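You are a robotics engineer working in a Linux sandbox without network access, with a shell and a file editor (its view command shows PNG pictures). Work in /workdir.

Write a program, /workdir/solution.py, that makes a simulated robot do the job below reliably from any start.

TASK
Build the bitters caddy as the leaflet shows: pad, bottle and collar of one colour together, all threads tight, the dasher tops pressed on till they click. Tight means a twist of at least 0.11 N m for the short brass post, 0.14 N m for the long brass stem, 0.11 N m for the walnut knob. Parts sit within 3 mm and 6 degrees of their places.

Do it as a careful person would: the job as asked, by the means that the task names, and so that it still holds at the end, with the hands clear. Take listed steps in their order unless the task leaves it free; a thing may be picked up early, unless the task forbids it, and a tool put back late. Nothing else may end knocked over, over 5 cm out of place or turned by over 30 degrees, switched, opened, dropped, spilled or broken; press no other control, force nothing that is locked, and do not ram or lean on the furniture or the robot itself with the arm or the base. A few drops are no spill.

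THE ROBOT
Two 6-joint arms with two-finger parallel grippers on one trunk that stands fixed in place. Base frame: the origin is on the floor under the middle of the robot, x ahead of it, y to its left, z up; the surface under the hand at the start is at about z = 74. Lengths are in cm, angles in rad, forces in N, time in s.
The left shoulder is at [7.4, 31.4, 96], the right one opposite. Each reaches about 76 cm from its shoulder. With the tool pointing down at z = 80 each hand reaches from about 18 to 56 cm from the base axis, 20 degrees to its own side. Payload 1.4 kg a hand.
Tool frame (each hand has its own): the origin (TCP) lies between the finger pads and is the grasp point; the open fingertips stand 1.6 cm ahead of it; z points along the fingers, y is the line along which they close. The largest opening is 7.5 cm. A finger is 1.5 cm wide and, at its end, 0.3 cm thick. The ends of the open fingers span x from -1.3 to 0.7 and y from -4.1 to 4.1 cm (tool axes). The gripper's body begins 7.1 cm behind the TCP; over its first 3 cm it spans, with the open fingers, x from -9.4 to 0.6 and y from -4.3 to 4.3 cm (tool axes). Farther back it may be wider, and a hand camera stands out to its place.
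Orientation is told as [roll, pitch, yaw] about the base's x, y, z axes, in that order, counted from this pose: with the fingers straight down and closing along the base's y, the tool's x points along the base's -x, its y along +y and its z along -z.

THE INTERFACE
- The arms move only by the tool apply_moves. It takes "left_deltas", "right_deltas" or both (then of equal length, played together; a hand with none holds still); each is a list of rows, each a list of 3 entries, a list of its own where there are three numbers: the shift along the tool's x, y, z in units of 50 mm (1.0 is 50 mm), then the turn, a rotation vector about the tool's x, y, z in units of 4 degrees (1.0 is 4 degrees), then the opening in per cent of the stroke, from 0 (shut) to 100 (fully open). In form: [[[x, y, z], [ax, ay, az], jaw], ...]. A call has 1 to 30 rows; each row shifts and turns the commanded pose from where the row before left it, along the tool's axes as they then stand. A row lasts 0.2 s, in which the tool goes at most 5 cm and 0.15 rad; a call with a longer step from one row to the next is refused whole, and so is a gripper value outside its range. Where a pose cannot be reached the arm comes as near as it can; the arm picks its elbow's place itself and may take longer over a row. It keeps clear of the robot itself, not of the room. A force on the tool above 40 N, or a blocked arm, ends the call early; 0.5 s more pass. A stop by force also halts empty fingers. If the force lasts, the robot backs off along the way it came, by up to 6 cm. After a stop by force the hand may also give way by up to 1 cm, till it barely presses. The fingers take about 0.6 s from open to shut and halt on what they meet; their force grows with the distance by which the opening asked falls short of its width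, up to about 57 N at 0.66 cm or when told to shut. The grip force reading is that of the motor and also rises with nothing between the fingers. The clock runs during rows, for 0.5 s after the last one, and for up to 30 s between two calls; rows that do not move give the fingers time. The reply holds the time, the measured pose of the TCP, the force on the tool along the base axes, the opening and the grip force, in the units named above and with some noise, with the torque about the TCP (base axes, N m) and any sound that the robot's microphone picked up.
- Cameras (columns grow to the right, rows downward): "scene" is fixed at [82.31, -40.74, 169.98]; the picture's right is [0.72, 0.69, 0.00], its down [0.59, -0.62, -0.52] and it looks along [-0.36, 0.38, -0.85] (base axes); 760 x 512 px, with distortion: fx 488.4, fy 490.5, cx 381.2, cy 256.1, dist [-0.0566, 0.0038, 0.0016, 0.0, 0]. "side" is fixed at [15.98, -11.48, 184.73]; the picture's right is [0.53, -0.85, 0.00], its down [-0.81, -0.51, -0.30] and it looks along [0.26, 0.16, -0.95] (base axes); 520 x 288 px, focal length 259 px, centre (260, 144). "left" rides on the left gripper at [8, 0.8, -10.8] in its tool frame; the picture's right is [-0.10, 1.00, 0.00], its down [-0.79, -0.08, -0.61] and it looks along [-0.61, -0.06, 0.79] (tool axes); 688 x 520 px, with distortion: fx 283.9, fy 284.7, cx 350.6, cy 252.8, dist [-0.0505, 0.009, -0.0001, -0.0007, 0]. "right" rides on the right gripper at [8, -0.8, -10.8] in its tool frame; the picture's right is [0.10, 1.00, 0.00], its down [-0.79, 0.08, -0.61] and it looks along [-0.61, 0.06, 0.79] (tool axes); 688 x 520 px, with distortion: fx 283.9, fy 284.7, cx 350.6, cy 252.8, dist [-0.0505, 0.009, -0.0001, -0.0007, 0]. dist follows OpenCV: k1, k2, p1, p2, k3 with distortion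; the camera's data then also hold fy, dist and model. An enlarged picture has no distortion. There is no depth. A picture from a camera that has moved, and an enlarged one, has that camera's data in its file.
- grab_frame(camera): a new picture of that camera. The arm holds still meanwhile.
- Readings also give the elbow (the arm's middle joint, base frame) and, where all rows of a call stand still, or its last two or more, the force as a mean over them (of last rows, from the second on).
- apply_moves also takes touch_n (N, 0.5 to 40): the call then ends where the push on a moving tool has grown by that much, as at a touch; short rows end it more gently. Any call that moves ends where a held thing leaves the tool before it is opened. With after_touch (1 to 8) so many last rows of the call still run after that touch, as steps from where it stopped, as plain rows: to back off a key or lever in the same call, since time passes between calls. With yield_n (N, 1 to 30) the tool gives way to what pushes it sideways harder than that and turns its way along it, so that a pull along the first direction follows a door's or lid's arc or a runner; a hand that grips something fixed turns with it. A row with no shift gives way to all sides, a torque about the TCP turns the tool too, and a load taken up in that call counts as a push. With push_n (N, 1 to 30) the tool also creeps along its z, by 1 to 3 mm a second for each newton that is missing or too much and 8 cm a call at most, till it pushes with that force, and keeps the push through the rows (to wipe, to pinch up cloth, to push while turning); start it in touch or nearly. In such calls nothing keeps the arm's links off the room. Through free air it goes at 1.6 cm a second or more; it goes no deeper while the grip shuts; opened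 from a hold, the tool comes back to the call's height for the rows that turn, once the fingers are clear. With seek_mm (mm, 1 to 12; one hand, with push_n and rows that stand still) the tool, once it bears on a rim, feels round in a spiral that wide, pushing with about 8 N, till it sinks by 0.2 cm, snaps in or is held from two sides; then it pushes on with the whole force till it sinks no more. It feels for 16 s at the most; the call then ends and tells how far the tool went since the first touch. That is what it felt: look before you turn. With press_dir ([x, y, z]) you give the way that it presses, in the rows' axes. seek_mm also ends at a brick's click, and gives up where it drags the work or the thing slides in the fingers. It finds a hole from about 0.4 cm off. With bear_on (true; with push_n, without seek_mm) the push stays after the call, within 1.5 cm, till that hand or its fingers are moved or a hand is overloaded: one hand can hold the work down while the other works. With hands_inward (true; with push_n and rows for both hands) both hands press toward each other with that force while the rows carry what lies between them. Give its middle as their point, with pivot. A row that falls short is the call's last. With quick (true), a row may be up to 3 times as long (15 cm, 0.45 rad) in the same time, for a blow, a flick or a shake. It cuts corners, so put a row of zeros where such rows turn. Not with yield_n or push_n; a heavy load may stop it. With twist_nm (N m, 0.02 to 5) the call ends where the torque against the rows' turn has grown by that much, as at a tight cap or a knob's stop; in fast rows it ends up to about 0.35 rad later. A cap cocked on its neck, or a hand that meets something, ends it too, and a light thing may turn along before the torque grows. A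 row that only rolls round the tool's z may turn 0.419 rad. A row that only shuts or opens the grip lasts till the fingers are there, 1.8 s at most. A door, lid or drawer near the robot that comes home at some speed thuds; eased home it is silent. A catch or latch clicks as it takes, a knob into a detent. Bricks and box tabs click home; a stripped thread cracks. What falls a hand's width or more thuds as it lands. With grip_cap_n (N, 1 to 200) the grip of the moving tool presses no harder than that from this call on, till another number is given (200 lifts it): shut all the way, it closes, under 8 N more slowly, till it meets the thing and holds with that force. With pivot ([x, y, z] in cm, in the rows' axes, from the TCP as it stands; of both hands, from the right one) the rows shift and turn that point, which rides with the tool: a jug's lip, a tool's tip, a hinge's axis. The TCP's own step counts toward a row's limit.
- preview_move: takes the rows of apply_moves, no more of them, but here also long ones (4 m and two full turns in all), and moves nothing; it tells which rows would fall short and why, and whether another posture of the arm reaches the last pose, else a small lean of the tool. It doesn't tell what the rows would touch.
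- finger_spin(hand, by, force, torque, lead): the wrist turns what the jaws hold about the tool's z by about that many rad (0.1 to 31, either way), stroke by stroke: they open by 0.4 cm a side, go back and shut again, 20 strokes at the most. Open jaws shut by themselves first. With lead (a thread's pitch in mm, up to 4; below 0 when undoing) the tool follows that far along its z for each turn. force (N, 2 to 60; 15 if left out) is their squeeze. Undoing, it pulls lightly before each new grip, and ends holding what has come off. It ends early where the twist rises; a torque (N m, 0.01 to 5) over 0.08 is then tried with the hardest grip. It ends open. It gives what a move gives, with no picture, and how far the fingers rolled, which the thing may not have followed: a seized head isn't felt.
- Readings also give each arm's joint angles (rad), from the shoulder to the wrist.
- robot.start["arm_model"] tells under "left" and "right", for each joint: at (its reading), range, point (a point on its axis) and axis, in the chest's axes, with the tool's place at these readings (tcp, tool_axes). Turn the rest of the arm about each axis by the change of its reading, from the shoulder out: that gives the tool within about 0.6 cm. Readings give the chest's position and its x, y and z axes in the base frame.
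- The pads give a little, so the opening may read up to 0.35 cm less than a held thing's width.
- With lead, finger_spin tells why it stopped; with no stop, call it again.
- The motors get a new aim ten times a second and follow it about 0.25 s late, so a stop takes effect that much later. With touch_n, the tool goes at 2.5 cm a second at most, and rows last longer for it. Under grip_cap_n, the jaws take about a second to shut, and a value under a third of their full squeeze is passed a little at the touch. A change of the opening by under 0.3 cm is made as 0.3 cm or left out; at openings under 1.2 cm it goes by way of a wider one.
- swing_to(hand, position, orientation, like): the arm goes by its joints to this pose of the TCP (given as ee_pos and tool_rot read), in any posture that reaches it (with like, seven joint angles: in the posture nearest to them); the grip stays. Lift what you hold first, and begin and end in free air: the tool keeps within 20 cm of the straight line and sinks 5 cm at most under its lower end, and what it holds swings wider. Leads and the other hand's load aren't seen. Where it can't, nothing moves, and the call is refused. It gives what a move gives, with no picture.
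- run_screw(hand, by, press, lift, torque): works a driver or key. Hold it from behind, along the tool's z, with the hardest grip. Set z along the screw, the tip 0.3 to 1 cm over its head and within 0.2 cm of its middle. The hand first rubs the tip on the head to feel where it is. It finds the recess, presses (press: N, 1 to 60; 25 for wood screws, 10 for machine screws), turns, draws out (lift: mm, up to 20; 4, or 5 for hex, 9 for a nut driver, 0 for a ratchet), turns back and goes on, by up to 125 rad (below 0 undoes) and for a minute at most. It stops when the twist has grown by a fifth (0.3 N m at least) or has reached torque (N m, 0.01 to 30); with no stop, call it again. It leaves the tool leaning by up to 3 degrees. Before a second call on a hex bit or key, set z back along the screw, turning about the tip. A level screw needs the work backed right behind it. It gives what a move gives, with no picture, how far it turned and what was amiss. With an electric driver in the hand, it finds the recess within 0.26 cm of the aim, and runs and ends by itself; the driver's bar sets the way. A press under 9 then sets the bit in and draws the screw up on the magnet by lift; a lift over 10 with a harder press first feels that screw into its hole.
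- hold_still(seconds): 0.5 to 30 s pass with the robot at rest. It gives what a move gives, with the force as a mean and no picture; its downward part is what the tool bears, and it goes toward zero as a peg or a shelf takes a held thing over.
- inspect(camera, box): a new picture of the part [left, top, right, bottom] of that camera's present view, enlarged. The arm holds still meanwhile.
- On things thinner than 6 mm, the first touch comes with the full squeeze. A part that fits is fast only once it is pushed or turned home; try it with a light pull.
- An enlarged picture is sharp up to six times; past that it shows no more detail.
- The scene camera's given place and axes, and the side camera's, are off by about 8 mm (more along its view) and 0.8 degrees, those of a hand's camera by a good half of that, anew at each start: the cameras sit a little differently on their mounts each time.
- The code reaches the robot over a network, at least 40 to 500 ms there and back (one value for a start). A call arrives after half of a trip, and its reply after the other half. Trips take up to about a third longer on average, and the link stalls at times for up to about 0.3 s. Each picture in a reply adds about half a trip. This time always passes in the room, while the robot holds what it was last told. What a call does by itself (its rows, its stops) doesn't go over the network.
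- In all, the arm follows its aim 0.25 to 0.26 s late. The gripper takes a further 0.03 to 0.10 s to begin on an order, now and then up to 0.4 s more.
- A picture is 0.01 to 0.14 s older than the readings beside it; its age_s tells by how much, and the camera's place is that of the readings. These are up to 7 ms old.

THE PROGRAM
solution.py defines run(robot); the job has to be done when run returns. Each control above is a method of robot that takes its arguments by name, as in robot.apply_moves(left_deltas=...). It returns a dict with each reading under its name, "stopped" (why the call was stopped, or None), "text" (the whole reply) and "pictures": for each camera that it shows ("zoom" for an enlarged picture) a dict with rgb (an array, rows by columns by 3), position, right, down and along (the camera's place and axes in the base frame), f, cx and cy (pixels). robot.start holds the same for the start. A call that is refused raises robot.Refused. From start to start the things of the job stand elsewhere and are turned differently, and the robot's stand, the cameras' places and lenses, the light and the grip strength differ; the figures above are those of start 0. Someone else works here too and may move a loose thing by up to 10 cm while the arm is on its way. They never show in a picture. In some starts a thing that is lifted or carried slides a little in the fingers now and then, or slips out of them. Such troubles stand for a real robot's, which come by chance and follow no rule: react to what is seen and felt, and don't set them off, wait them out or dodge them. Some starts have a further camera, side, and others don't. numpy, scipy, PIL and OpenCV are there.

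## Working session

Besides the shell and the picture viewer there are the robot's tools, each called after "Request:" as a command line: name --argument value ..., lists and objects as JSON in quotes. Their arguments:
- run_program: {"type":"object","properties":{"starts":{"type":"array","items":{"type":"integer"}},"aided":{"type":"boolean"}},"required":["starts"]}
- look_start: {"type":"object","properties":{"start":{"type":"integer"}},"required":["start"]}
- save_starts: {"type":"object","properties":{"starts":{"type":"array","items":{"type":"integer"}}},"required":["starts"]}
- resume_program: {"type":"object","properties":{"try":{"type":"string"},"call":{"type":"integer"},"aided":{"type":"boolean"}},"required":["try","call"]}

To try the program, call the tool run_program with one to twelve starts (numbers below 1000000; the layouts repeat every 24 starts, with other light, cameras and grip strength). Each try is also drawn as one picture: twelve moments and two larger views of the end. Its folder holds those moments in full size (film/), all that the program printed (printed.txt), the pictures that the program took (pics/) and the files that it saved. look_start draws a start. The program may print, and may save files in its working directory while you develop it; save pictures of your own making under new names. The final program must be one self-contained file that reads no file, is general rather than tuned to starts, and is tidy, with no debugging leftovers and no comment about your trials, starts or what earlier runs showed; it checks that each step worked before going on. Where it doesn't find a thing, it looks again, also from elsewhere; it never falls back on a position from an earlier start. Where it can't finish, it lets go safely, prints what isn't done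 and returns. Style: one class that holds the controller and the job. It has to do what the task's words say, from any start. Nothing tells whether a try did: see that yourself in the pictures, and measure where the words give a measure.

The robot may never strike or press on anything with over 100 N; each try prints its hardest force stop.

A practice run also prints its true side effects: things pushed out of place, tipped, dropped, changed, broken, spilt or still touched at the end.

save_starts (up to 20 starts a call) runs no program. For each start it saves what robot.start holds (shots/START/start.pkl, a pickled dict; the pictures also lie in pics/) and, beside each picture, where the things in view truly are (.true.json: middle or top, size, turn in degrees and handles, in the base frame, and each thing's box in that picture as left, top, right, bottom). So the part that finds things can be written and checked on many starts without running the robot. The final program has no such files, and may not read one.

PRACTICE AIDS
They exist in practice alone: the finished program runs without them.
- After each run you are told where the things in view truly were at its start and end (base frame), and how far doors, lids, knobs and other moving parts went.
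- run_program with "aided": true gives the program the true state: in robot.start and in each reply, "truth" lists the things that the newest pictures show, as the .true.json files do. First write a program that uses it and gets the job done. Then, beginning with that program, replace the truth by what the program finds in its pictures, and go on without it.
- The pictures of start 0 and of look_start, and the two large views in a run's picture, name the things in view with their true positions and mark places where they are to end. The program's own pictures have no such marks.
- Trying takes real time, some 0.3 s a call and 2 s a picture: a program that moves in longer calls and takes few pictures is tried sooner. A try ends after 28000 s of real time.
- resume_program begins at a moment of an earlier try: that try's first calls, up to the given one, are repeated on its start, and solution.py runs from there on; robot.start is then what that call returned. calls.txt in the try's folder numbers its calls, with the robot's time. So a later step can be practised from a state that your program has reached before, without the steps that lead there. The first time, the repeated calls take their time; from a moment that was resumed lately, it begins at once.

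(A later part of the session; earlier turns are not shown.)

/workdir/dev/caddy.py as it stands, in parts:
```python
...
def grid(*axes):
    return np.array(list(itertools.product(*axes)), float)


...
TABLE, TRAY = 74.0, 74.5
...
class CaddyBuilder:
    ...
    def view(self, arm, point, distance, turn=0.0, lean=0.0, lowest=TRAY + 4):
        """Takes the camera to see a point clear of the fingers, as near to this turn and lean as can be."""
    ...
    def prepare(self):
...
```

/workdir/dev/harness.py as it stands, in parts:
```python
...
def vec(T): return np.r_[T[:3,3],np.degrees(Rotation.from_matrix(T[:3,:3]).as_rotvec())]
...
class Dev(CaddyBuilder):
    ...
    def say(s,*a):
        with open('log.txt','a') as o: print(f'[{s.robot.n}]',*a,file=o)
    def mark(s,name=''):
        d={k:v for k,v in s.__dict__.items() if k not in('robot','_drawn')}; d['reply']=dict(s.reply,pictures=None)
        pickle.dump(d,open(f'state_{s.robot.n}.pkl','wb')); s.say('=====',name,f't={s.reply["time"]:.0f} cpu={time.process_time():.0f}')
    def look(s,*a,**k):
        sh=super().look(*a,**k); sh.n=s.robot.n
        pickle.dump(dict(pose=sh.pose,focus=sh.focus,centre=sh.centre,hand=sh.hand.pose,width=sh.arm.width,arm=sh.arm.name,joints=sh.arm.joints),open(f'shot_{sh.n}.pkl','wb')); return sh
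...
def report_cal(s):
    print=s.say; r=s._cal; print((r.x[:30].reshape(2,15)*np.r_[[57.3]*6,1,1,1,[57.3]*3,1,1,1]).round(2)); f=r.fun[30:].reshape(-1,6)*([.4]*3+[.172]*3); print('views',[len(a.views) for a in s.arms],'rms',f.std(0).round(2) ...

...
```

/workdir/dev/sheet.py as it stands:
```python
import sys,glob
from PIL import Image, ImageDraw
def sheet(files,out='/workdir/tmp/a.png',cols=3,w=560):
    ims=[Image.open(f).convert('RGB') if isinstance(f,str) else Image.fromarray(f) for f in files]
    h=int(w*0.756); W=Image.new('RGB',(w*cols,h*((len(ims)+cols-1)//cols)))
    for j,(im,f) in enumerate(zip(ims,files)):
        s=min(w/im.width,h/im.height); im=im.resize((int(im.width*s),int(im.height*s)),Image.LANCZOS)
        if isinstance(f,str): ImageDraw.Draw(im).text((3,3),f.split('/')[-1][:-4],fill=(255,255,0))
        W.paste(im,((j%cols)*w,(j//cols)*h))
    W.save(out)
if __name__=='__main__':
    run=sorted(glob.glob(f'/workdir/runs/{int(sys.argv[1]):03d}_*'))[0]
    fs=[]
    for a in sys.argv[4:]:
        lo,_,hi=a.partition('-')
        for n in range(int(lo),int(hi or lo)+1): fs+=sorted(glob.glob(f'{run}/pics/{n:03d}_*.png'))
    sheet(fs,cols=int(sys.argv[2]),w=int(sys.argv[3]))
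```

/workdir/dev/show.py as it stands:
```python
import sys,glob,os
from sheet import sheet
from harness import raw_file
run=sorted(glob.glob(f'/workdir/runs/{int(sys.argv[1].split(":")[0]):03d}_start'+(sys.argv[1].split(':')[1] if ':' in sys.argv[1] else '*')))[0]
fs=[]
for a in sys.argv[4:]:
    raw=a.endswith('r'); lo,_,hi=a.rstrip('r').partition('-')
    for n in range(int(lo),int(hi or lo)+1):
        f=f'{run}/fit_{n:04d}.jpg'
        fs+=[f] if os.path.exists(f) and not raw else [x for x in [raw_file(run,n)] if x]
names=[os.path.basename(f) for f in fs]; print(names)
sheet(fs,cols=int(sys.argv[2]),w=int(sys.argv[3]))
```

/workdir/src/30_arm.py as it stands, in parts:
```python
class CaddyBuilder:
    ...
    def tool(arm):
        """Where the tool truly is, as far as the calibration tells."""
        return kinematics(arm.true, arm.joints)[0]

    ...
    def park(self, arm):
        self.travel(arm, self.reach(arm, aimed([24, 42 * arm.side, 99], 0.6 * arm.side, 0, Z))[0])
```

Request:
resume_program --try "021_start10" --call 304

```text
start 10: the program ran to its end; ended at 1487 s after 248 calls; force stops 0; side effects: bc top orange is still touched; picture: runs/022_start10/film.png
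truly, at the start (base frame, cm): marble caddy base middle [45.3, 10.0, 75.4], turned -147.0 degrees; walnut gallery plate middle [58.3, -26.1, 75.4], turned -90.0 degrees; orange bitters bottle middle [61.3, 38.3, 79.9], turned -90.0 degrees; orange neck collar middle [50.6, 44.4, 75.0], turned 18.0 degrees; red bitters bottle middle [61.3, 50.7, 79.9], turned -90.0 degrees; red neck collar middle [52.8, 32.1, 75.0], turned -90.0 degrees; green bitters bottle middle [61.3, 32.1, 79.9], turned -90.0 degrees; green neck collar middle [52.8, 50.7, 75.0], turned -90.0 degrees; blue bitters bottle middle [61.3, 44.5, 79.9], turned -90.0 degrees; blue neck collar middle [52.8, 38.3, 75.0], turned -90.0 degrees; short brass post middle [56.8, -38.1, 77.6], turned -90.0 degrees; long brass stem middle [62.3, -38.1, 78.4], turned -90.0 degrees; walnut knob middle [46.3, -38.6, 75.8], turned -90.0 degrees; steel dasher top middle [45.3, 44.5, 76.0], turned -90.0 degrees; steel dasher top middle [45.3, 35.2, 76.0], turned -90.0 degrees; steel dasher top middle [44.9, -28.4, 76.0], turned -116.0 degrees
truly, at the end (base frame, cm): marble caddy base middle [31.3, 0.6, 75.4], turned -134.0 degrees; walnut gallery plate middle [31.4, 0.5, 80.5], turned -46.0 degrees; orange bitters bottle middle [31.3, 6.4, 80.6], turned -135.0 degrees; orange neck collar middle [31.3, 6.4, 84.0], turned -13.0 degrees; red bitters bottle middle [25.5, 0.6, 80.6], turned -163.0 degrees; red neck collar middle [25.5, 0.6, 83.9], turned -163.0 degrees; green bitters bottle middle [31.4, -5.3, 80.6], turned -148.0 degrees; green neck collar middle [31.4, -5.2, 83.9], turned -158.0 degrees; blue bitters bottle middle [61.1, 44.5, 79.9], turned -102.0 degrees; blue neck collar middle [37.1, 0.6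, 76.9], turned 140.0 degrees; short brass post middle [31.3, 0.6, 79.1], turned -29.0 degrees; long brass stem middle [31.3, 0.6, 85.3], turned -51.0 degrees; walnut knob middle [46.3, -38.6, 75.8], turned -90.0 degrees; steel dasher top middle [31.3, 6.4, 86.3], turned -133.0 degrees; steel dasher top middle [45.3, 35.2, 76.0], turned -90.0 degrees; steel dasher top middle [44.9, -28.4, 76.0], turned -116.0 degrees
[548] heard: snap
```

```bash
cd /workdir; cat runs/022_*/log.txt; cat runs/022_*/printed.txt
```

```text
[312]   saw stem True 0.83 [ 0.76 -0.07 -0.17 -0.56  0.14 -0.  ]
[320] grasp [   2.578    0.007    5.702  101.339 -116.733  -27.562]
[325]   held True 0.74 [-0.03  0.06  0.05 -0.15  0.39  0.09]
[325]   saw plate True 0.75 [ 0.16 -0.02  0.03  0.03 -0.   -0.82]
[332] wiggle 0 0.3 [-0.02  0.2   0.3   0.47 -0.02  0.49]
[334] down 0 0.29 [-0.05  0.18  0.29  0.25  0.11  0.38]
[334] ===== stem mated t=893 cpu=1
[343]   saw stem True 0.66 [-0.13 -0.12  0.04 -0.1   0.36  0.  ]
[348] stroke 0 [0.04, 0.09] 1.79
[357] stroke 1 [0.07, 0.05] 1.79
[366] stroke 2 [0.03, 0.13] 1.79
[375] stroke 3 [0.02, 0.1] 1.79
[384] stroke 4 [0.08, 0.06] 1.78
[393] stroke 5 [0.1, 0.36] 1.79
[402] stroke 6 [0.3, 0.27] 1.79
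[407] ===== stem t=1113 cpu=2
[412]   saw collar True 0.6 [ 0.03  0.77 -0.16 -0.3   0.29 -0.  ]
[418] grasp [   0.044   -0.002    2.021 -179.378   13.49     0.204]
[425]   held True 0.69 [ 0.06 -0.03  0.06 -0.01  0.47  0.01]
[425]   saw bottle False 0.14 [0. 0. 0. 0. 0. 0.]
[432] wiggle 0 1.18 [ 0.13 -0.3   1.18 -0.67 -0.64 -0.08]
[434] down 0 -0.93 [-0.   -0.32 -0.93 -0.73 -0.33 -0.14]
[437] ===== blue t=1196 cpu=3
[442]   saw collar True 0.59 [-0.17  0.92 -0.12  0.05  1.07 -0.  ]
[448] grasp [  0.184  -0.001   1.94  143.027 -93.033 -19.312]
[453]   held True 0.75 [ 0.05 -0.03 -0.08 -0.59  0.3   0.16]
[453]   saw bottle True 0.53 [-0.12 -0.05  0.03 -0.33  0.    0.04]
[460] wiggle 0 1.5 [ 0.06 -0.29  1.5  -0.72 -0.25 -0.36]
[462] down 0 -0.19 [ 0.07 -0.09 -0.19 -0.27  0.04 -0.04]
[465] ===== green t=1272 cpu=3
[470]   saw collar True 0.65 [ 0.18  0.74 -0.16  0.65  1.45  0.  ]
[477] grasp [   0.128    0.001    1.801  127.455 -121.728   -5.681]
[481]   held True 0.56 [-0.01 -0.03  0.01  0.1   0.2  -0.02]
[481]   saw bottle True 0.51 [ 0.    0.25 -0.06 -0.07  0.05 -0.01]
[485] wiggle 0 1.71 [ 0.06 -0.2   1.71 -0.29 -0.59  0.02]
[487] down 0 -0.24 [ 0.05 -0.1  -0.24 -0.4  -0.31  0.05]
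[490] ===== red t=1335 cpu=4
[495]   saw collar True 0.59 [-0.08  0.84 -0.13  0.62  1.87  0.  ]
[503] grasp [   0.595    0.007    2.34    -0.571 -173.532    0.829]
[508]   held True 0.75 [ 0.03 -0.03  0.08 -0.22  0.08  0.03]
[508]   saw bottle True 0.5 [ 0.02  0.07 -0.07  0.23  0.43  0.07]
[513] wiggle 0 1.61 [-0.04  0.07  1.61  0.17  0.17 -0.09]
[515] down 0 -0.17 [-0.07  0.04 -0.17  0.22 -0.    0.03]
[518] ===== orange t=1409 cpu=5
[524]   saw dasher True 0.66 [-0.12  0.66 -0.23  0.59  0.97  0.  ]
[529] grasp [   0.129    0.001    2.074  147.479 -103.059   -0.055]
[529] ===== dasher held t=1434 cpu=5
[533]   held True 0.76 [ 0.   -0.03 -0.07 -0.1  -0.08  0.  ]
[533]   saw bottle True 0.68 [-0.08  0.06  0.01 -0.08 -0.03  0.  ]
[540] wiggle 0 0.39 [-0.04 -0.02  0.39  0.03 -0.23 -0.09]
[542] down 0 0.05 [-0.04  0.03  0.05 -0.03 -0.02  0.2 ]
[542] ===== dasher mated t=1470 cpu=5
[543] 4 [-0.01 -0.02  9.66 -0.14 -0.05  0.14] [0.99, -0.99, 1.33] 59.7
[544] 7 [-0.02 -0.03  9.62 -0.18  0.06  0.14] [0.41, -0.55, 3.39] 60.1
[545] 10 [-0.04 -0.04  9.56 -0.18  0.06  0.14] [-0.34, -0.35, 6.04] 60.0
[546] 14 [-0.06 -0.05  9.52 -0.2   0.11  0.14] [-0.28, -0.26, 9.46] 59.8
[547] 18 [-0.05 -0.06  9.49 -0.31  0.08  0.14] [1.23, -1.18, 13.34] 60.2
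[548] 22 [-0.09 -0.04  9.35 -0.45  0.15  0.14] [-1.44, -0.26, 15.35] 59.7
[549] 26 [-0.1  -0.06  9.32 -0.54  0.24  0.14] [-1.72, 0.42, 18.49] 60.4
[550] 30 [-0.08 -0.18  9.25 -0.96  0.23  0.02] [1.54, -2.52, 22.94] 60.0
[552]   held True 0.7 [-0.02 -0.    0.    0.24 -0.37 -0.  ]
[548] heard: snap
```

```bash
cd /workdir/dev; python3 show.py 22 3 600 325 343 425 453 533 552; sed -n 160,190p ../runs/022_start10/calls.txt | tr '\n' ';'; echo; sed -n 160,190p ../runs/021_start10/calls.txt | tr '\n' ';'; sed -n 300,306p ../runs/02[12]_start10/calls.txt;  awk '$1>=163&&$1<=172' ../runs/021_start10/trace.txt
```

```text
['fit_0325.jpg', 'fit_0343.jpg', 'fit_0425.jpg', 'fit_0453.jpg', 'fit_0533.jpg', 'fit_0552.jpg']
160 426.8 s apply_moves;161 430.3 s apply_moves;162 433.8 s apply_moves;163 434.0 s inspect;164 435.7 s apply_moves;165 437.6 s apply_moves;166 441.2 s apply_moves;167 444.7 s apply_moves;168 446.4 s apply_moves;169 450.0 s apply_moves;170 456.6 s apply_moves;171 457.9 s apply_moves;172 461.4 s apply_moves;173 464.9 s apply_moves;174 465.2 s inspect;175 467.3 s apply_moves;176 470.9 s apply_moves;177 474.4 s apply_moves;178 477.9 s apply_moves;179 481.5 s apply_moves;180 483.6 s apply_moves;181 487.1 s apply_moves;182 488.5 s apply_moves;183 491.2 s apply_moves;184 493.5 s apply_moves;185 494.9 s apply_moves;186 497.4 s apply_moves;187 498.7 s apply_moves;188 499.7 s swing_to;189 504.1 s apply_moves;190 507.6 s apply_moves;
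160 426.8 s apply_moves;161 430.3 s apply_moves;162 433.8 s apply_moves;163 434.0 s inspect;164 435.7 s apply_moves;165 437.6 s apply_moves;166 441.2 s apply_moves;167 444.7 s apply_moves;168 446.4 s apply_moves;169 449.1 s apply_moves;170 455.7 s apply_moves;171 457.0 s apply_moves;172 460.5 s apply_moves;173 464.1 s apply_moves;174 464.3 s inspect;175 466.4 s apply_moves;176 470.0 s apply_moves;177 473.5 s apply_moves;178 477.0 s apply_moves;179 480.6 s apply_moves;180 482.7 s apply_moves;181 486.3 s apply_moves;182 487.6 s apply_moves;183 490.3 s apply_moves;184 492.6 s apply_moves;185 494.0 s apply_moves;186 496.6 s apply_moves;187 497.8 s apply_moves;188 498.8 s swing_to;189 503.2 s apply_moves;190 506.7 s apply_moves;300 800.5 s apply_moves
301 802.6 s apply_moves
302 806.2 s apply_moves
303 808.9 s apply_moves
304 811.7 s apply_moves
305 811.9 s inspect
1 3.9 s apply_moves
164 apply l 4 t 435.7 [60.9, 44.52, 87.04] [0.028, -0.62, 0.183] w 3.35 0.1 F [0.6, -1.1, 2.5] [-0.11, 0.04, 0.01]
165 apply l 6 t 437.6 [61.04, 44.53, 85.27] [0.028, -0.621, 0.181] w 3.35 0.0 F [-0.8, -1.5, 1.9] [-0.07, 0.06, 0.03]
166 apply l 14 t 441.2 [60.93, 44.45, 84.96] [0.031, -0.616, 0.178] w 3.35 0.2 F [-4.7, -0.7, -0.6] [0.03, 0.0, -0.03]
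167 apply l 14 t 444.7 [61.1, 44.45, 84.72] [0.028, -0.611, 0.186] w 3.35 0.1 F [-2.7, -0.7, -0.7] [0.0, -0.02, 0.03]
168 apply l 2 t 446.4 [61.14, 44.5, 84.77] [0.03, -0.614, 0.186] w 1.69 40.9 F [4.25, 0.81, 0.21] [-0.02, 0.05, -0.02]
169 apply l 10 t 449.1 [60.68, 44.36, 88.36] [0.028, -0.59, 0.187] w 1.69 41.7 F [-1.1, -0.8, -3.6] [0.02, -0.05, -0.02]
170 apply l 27 t 455.7 [36.75, 1.18, 88.77] [0.0, -0.6, -0.824] w 1.71 41.9 F [-0.4, 0.4, 1.6] [0.04, 0.07, 0.02]
171 apply l 3 t 457.0 [36.73, 1.2, 87.87] [0.0, -0.6, -0.824] w 1.71 41.8 F [-0.3, 0.3, 2.0] [0.04, 0.07, 0.02]
172 apply l 14 t 460.5 [36.9, 1.18, 87.69] [0.005, -0.6, -0.82] w 1.71 42.3 F [-0.4, 0.7, -2.0] [-0.02, -0.05, 0.0]
```

View /workdir/tmp/a.png

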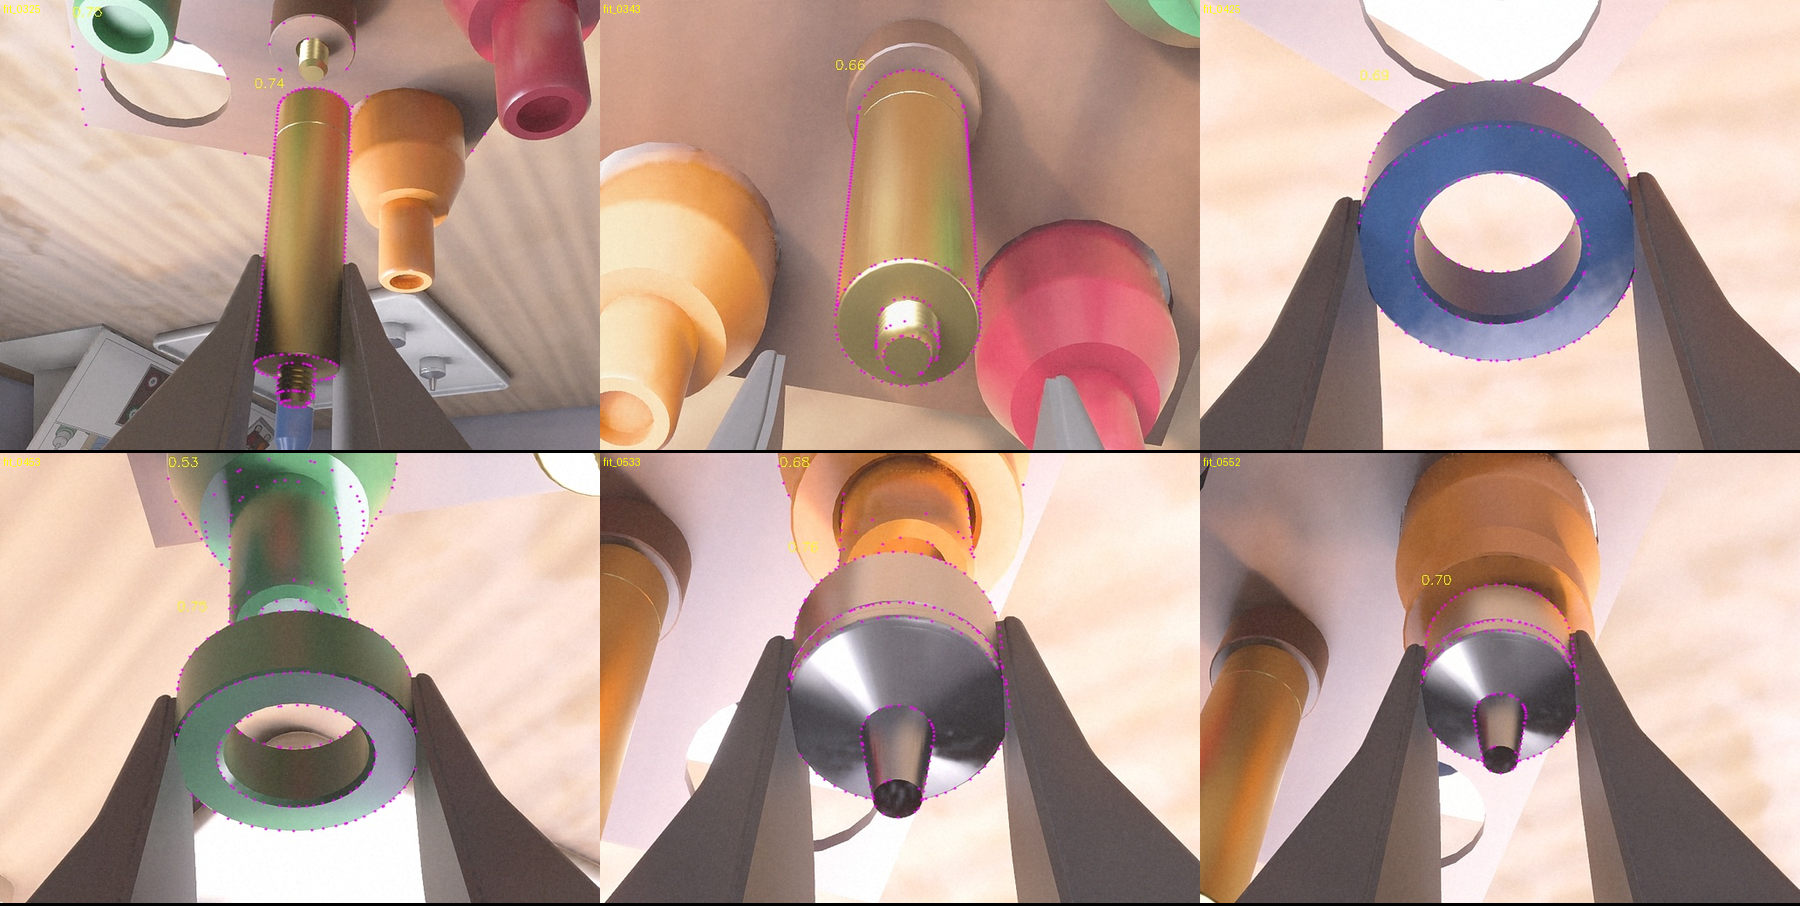

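View /workdir/runs/022_start10/film.png

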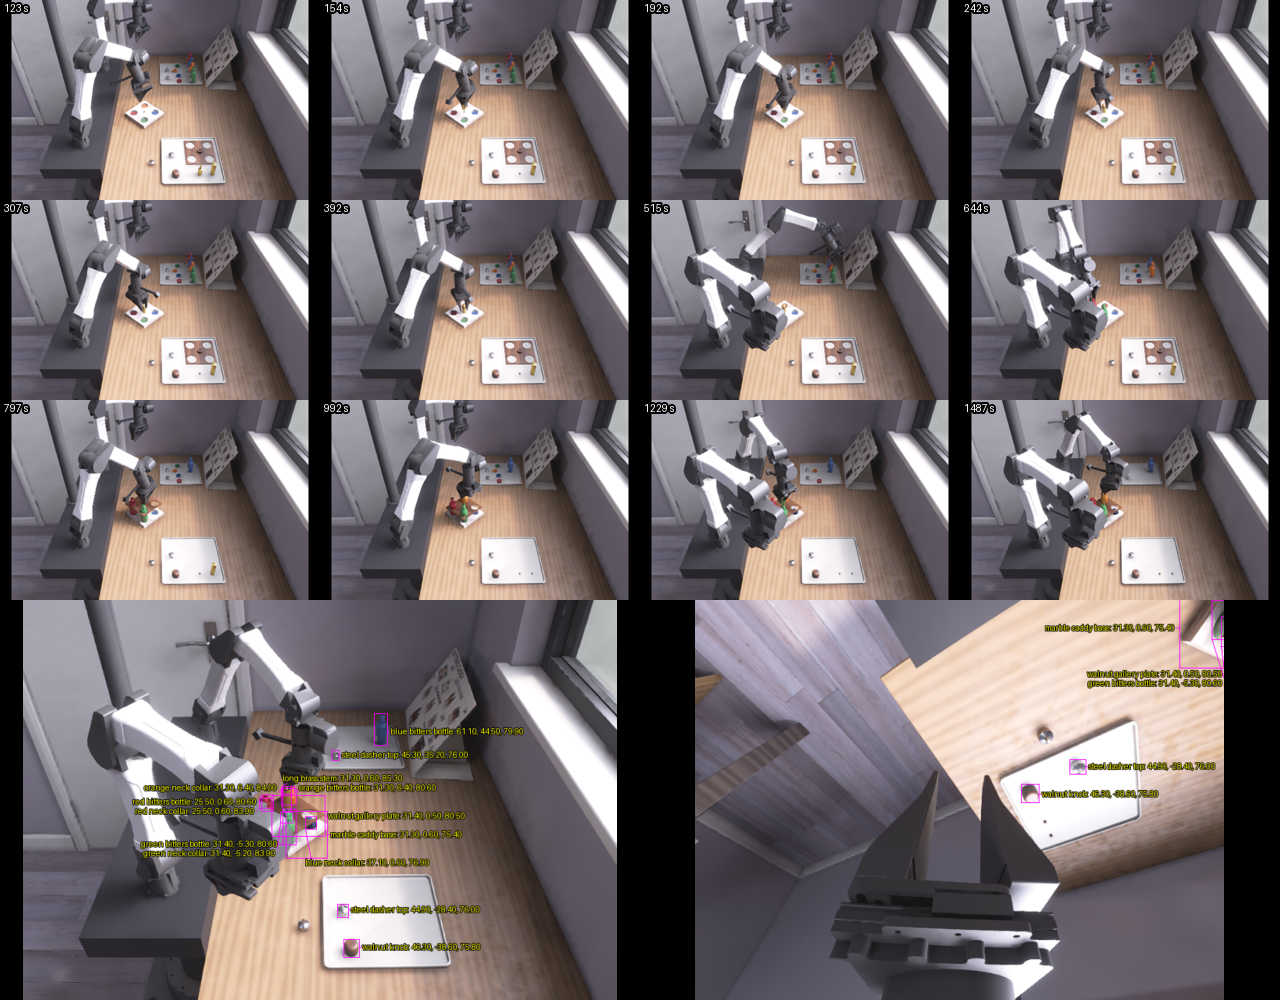

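```bash
cd /workdir; cat > solution.py <<'E'
import sys; sys.path.insert(0,'/workdir/dev')
from harness import *
def run(robot):
    d=Dev(robot); pickle.dump(robot.start['truth'],open('truth0.pkl','wb'))
    d.prepare(); report_cal(d); d.mark('prepared'); tr={}
    for arm,spots in ((d.right,[(35,-22),(57,-20),(57,-42),(35,-44)]),(d.left,[(33,28),(55,28),(55,50),(33,50)])):
        for s in spots:
            p=np.array([*s,TRAY+1]); ok=d.view(arm,p,36,0,0,TRAY+14); d.say(s,ok,vec(d.tool(arm)),arm.joints)
            sh=d.look(arm,p+grid([-9,9],[-9,9],[0]),4); tr[sh.n]=d.robot.truth
        d.park(arm)
    pickle.dump(tr,open('truths.pkl','wb')); d.mark('surveyed')
E
```

```text
(no output)
```

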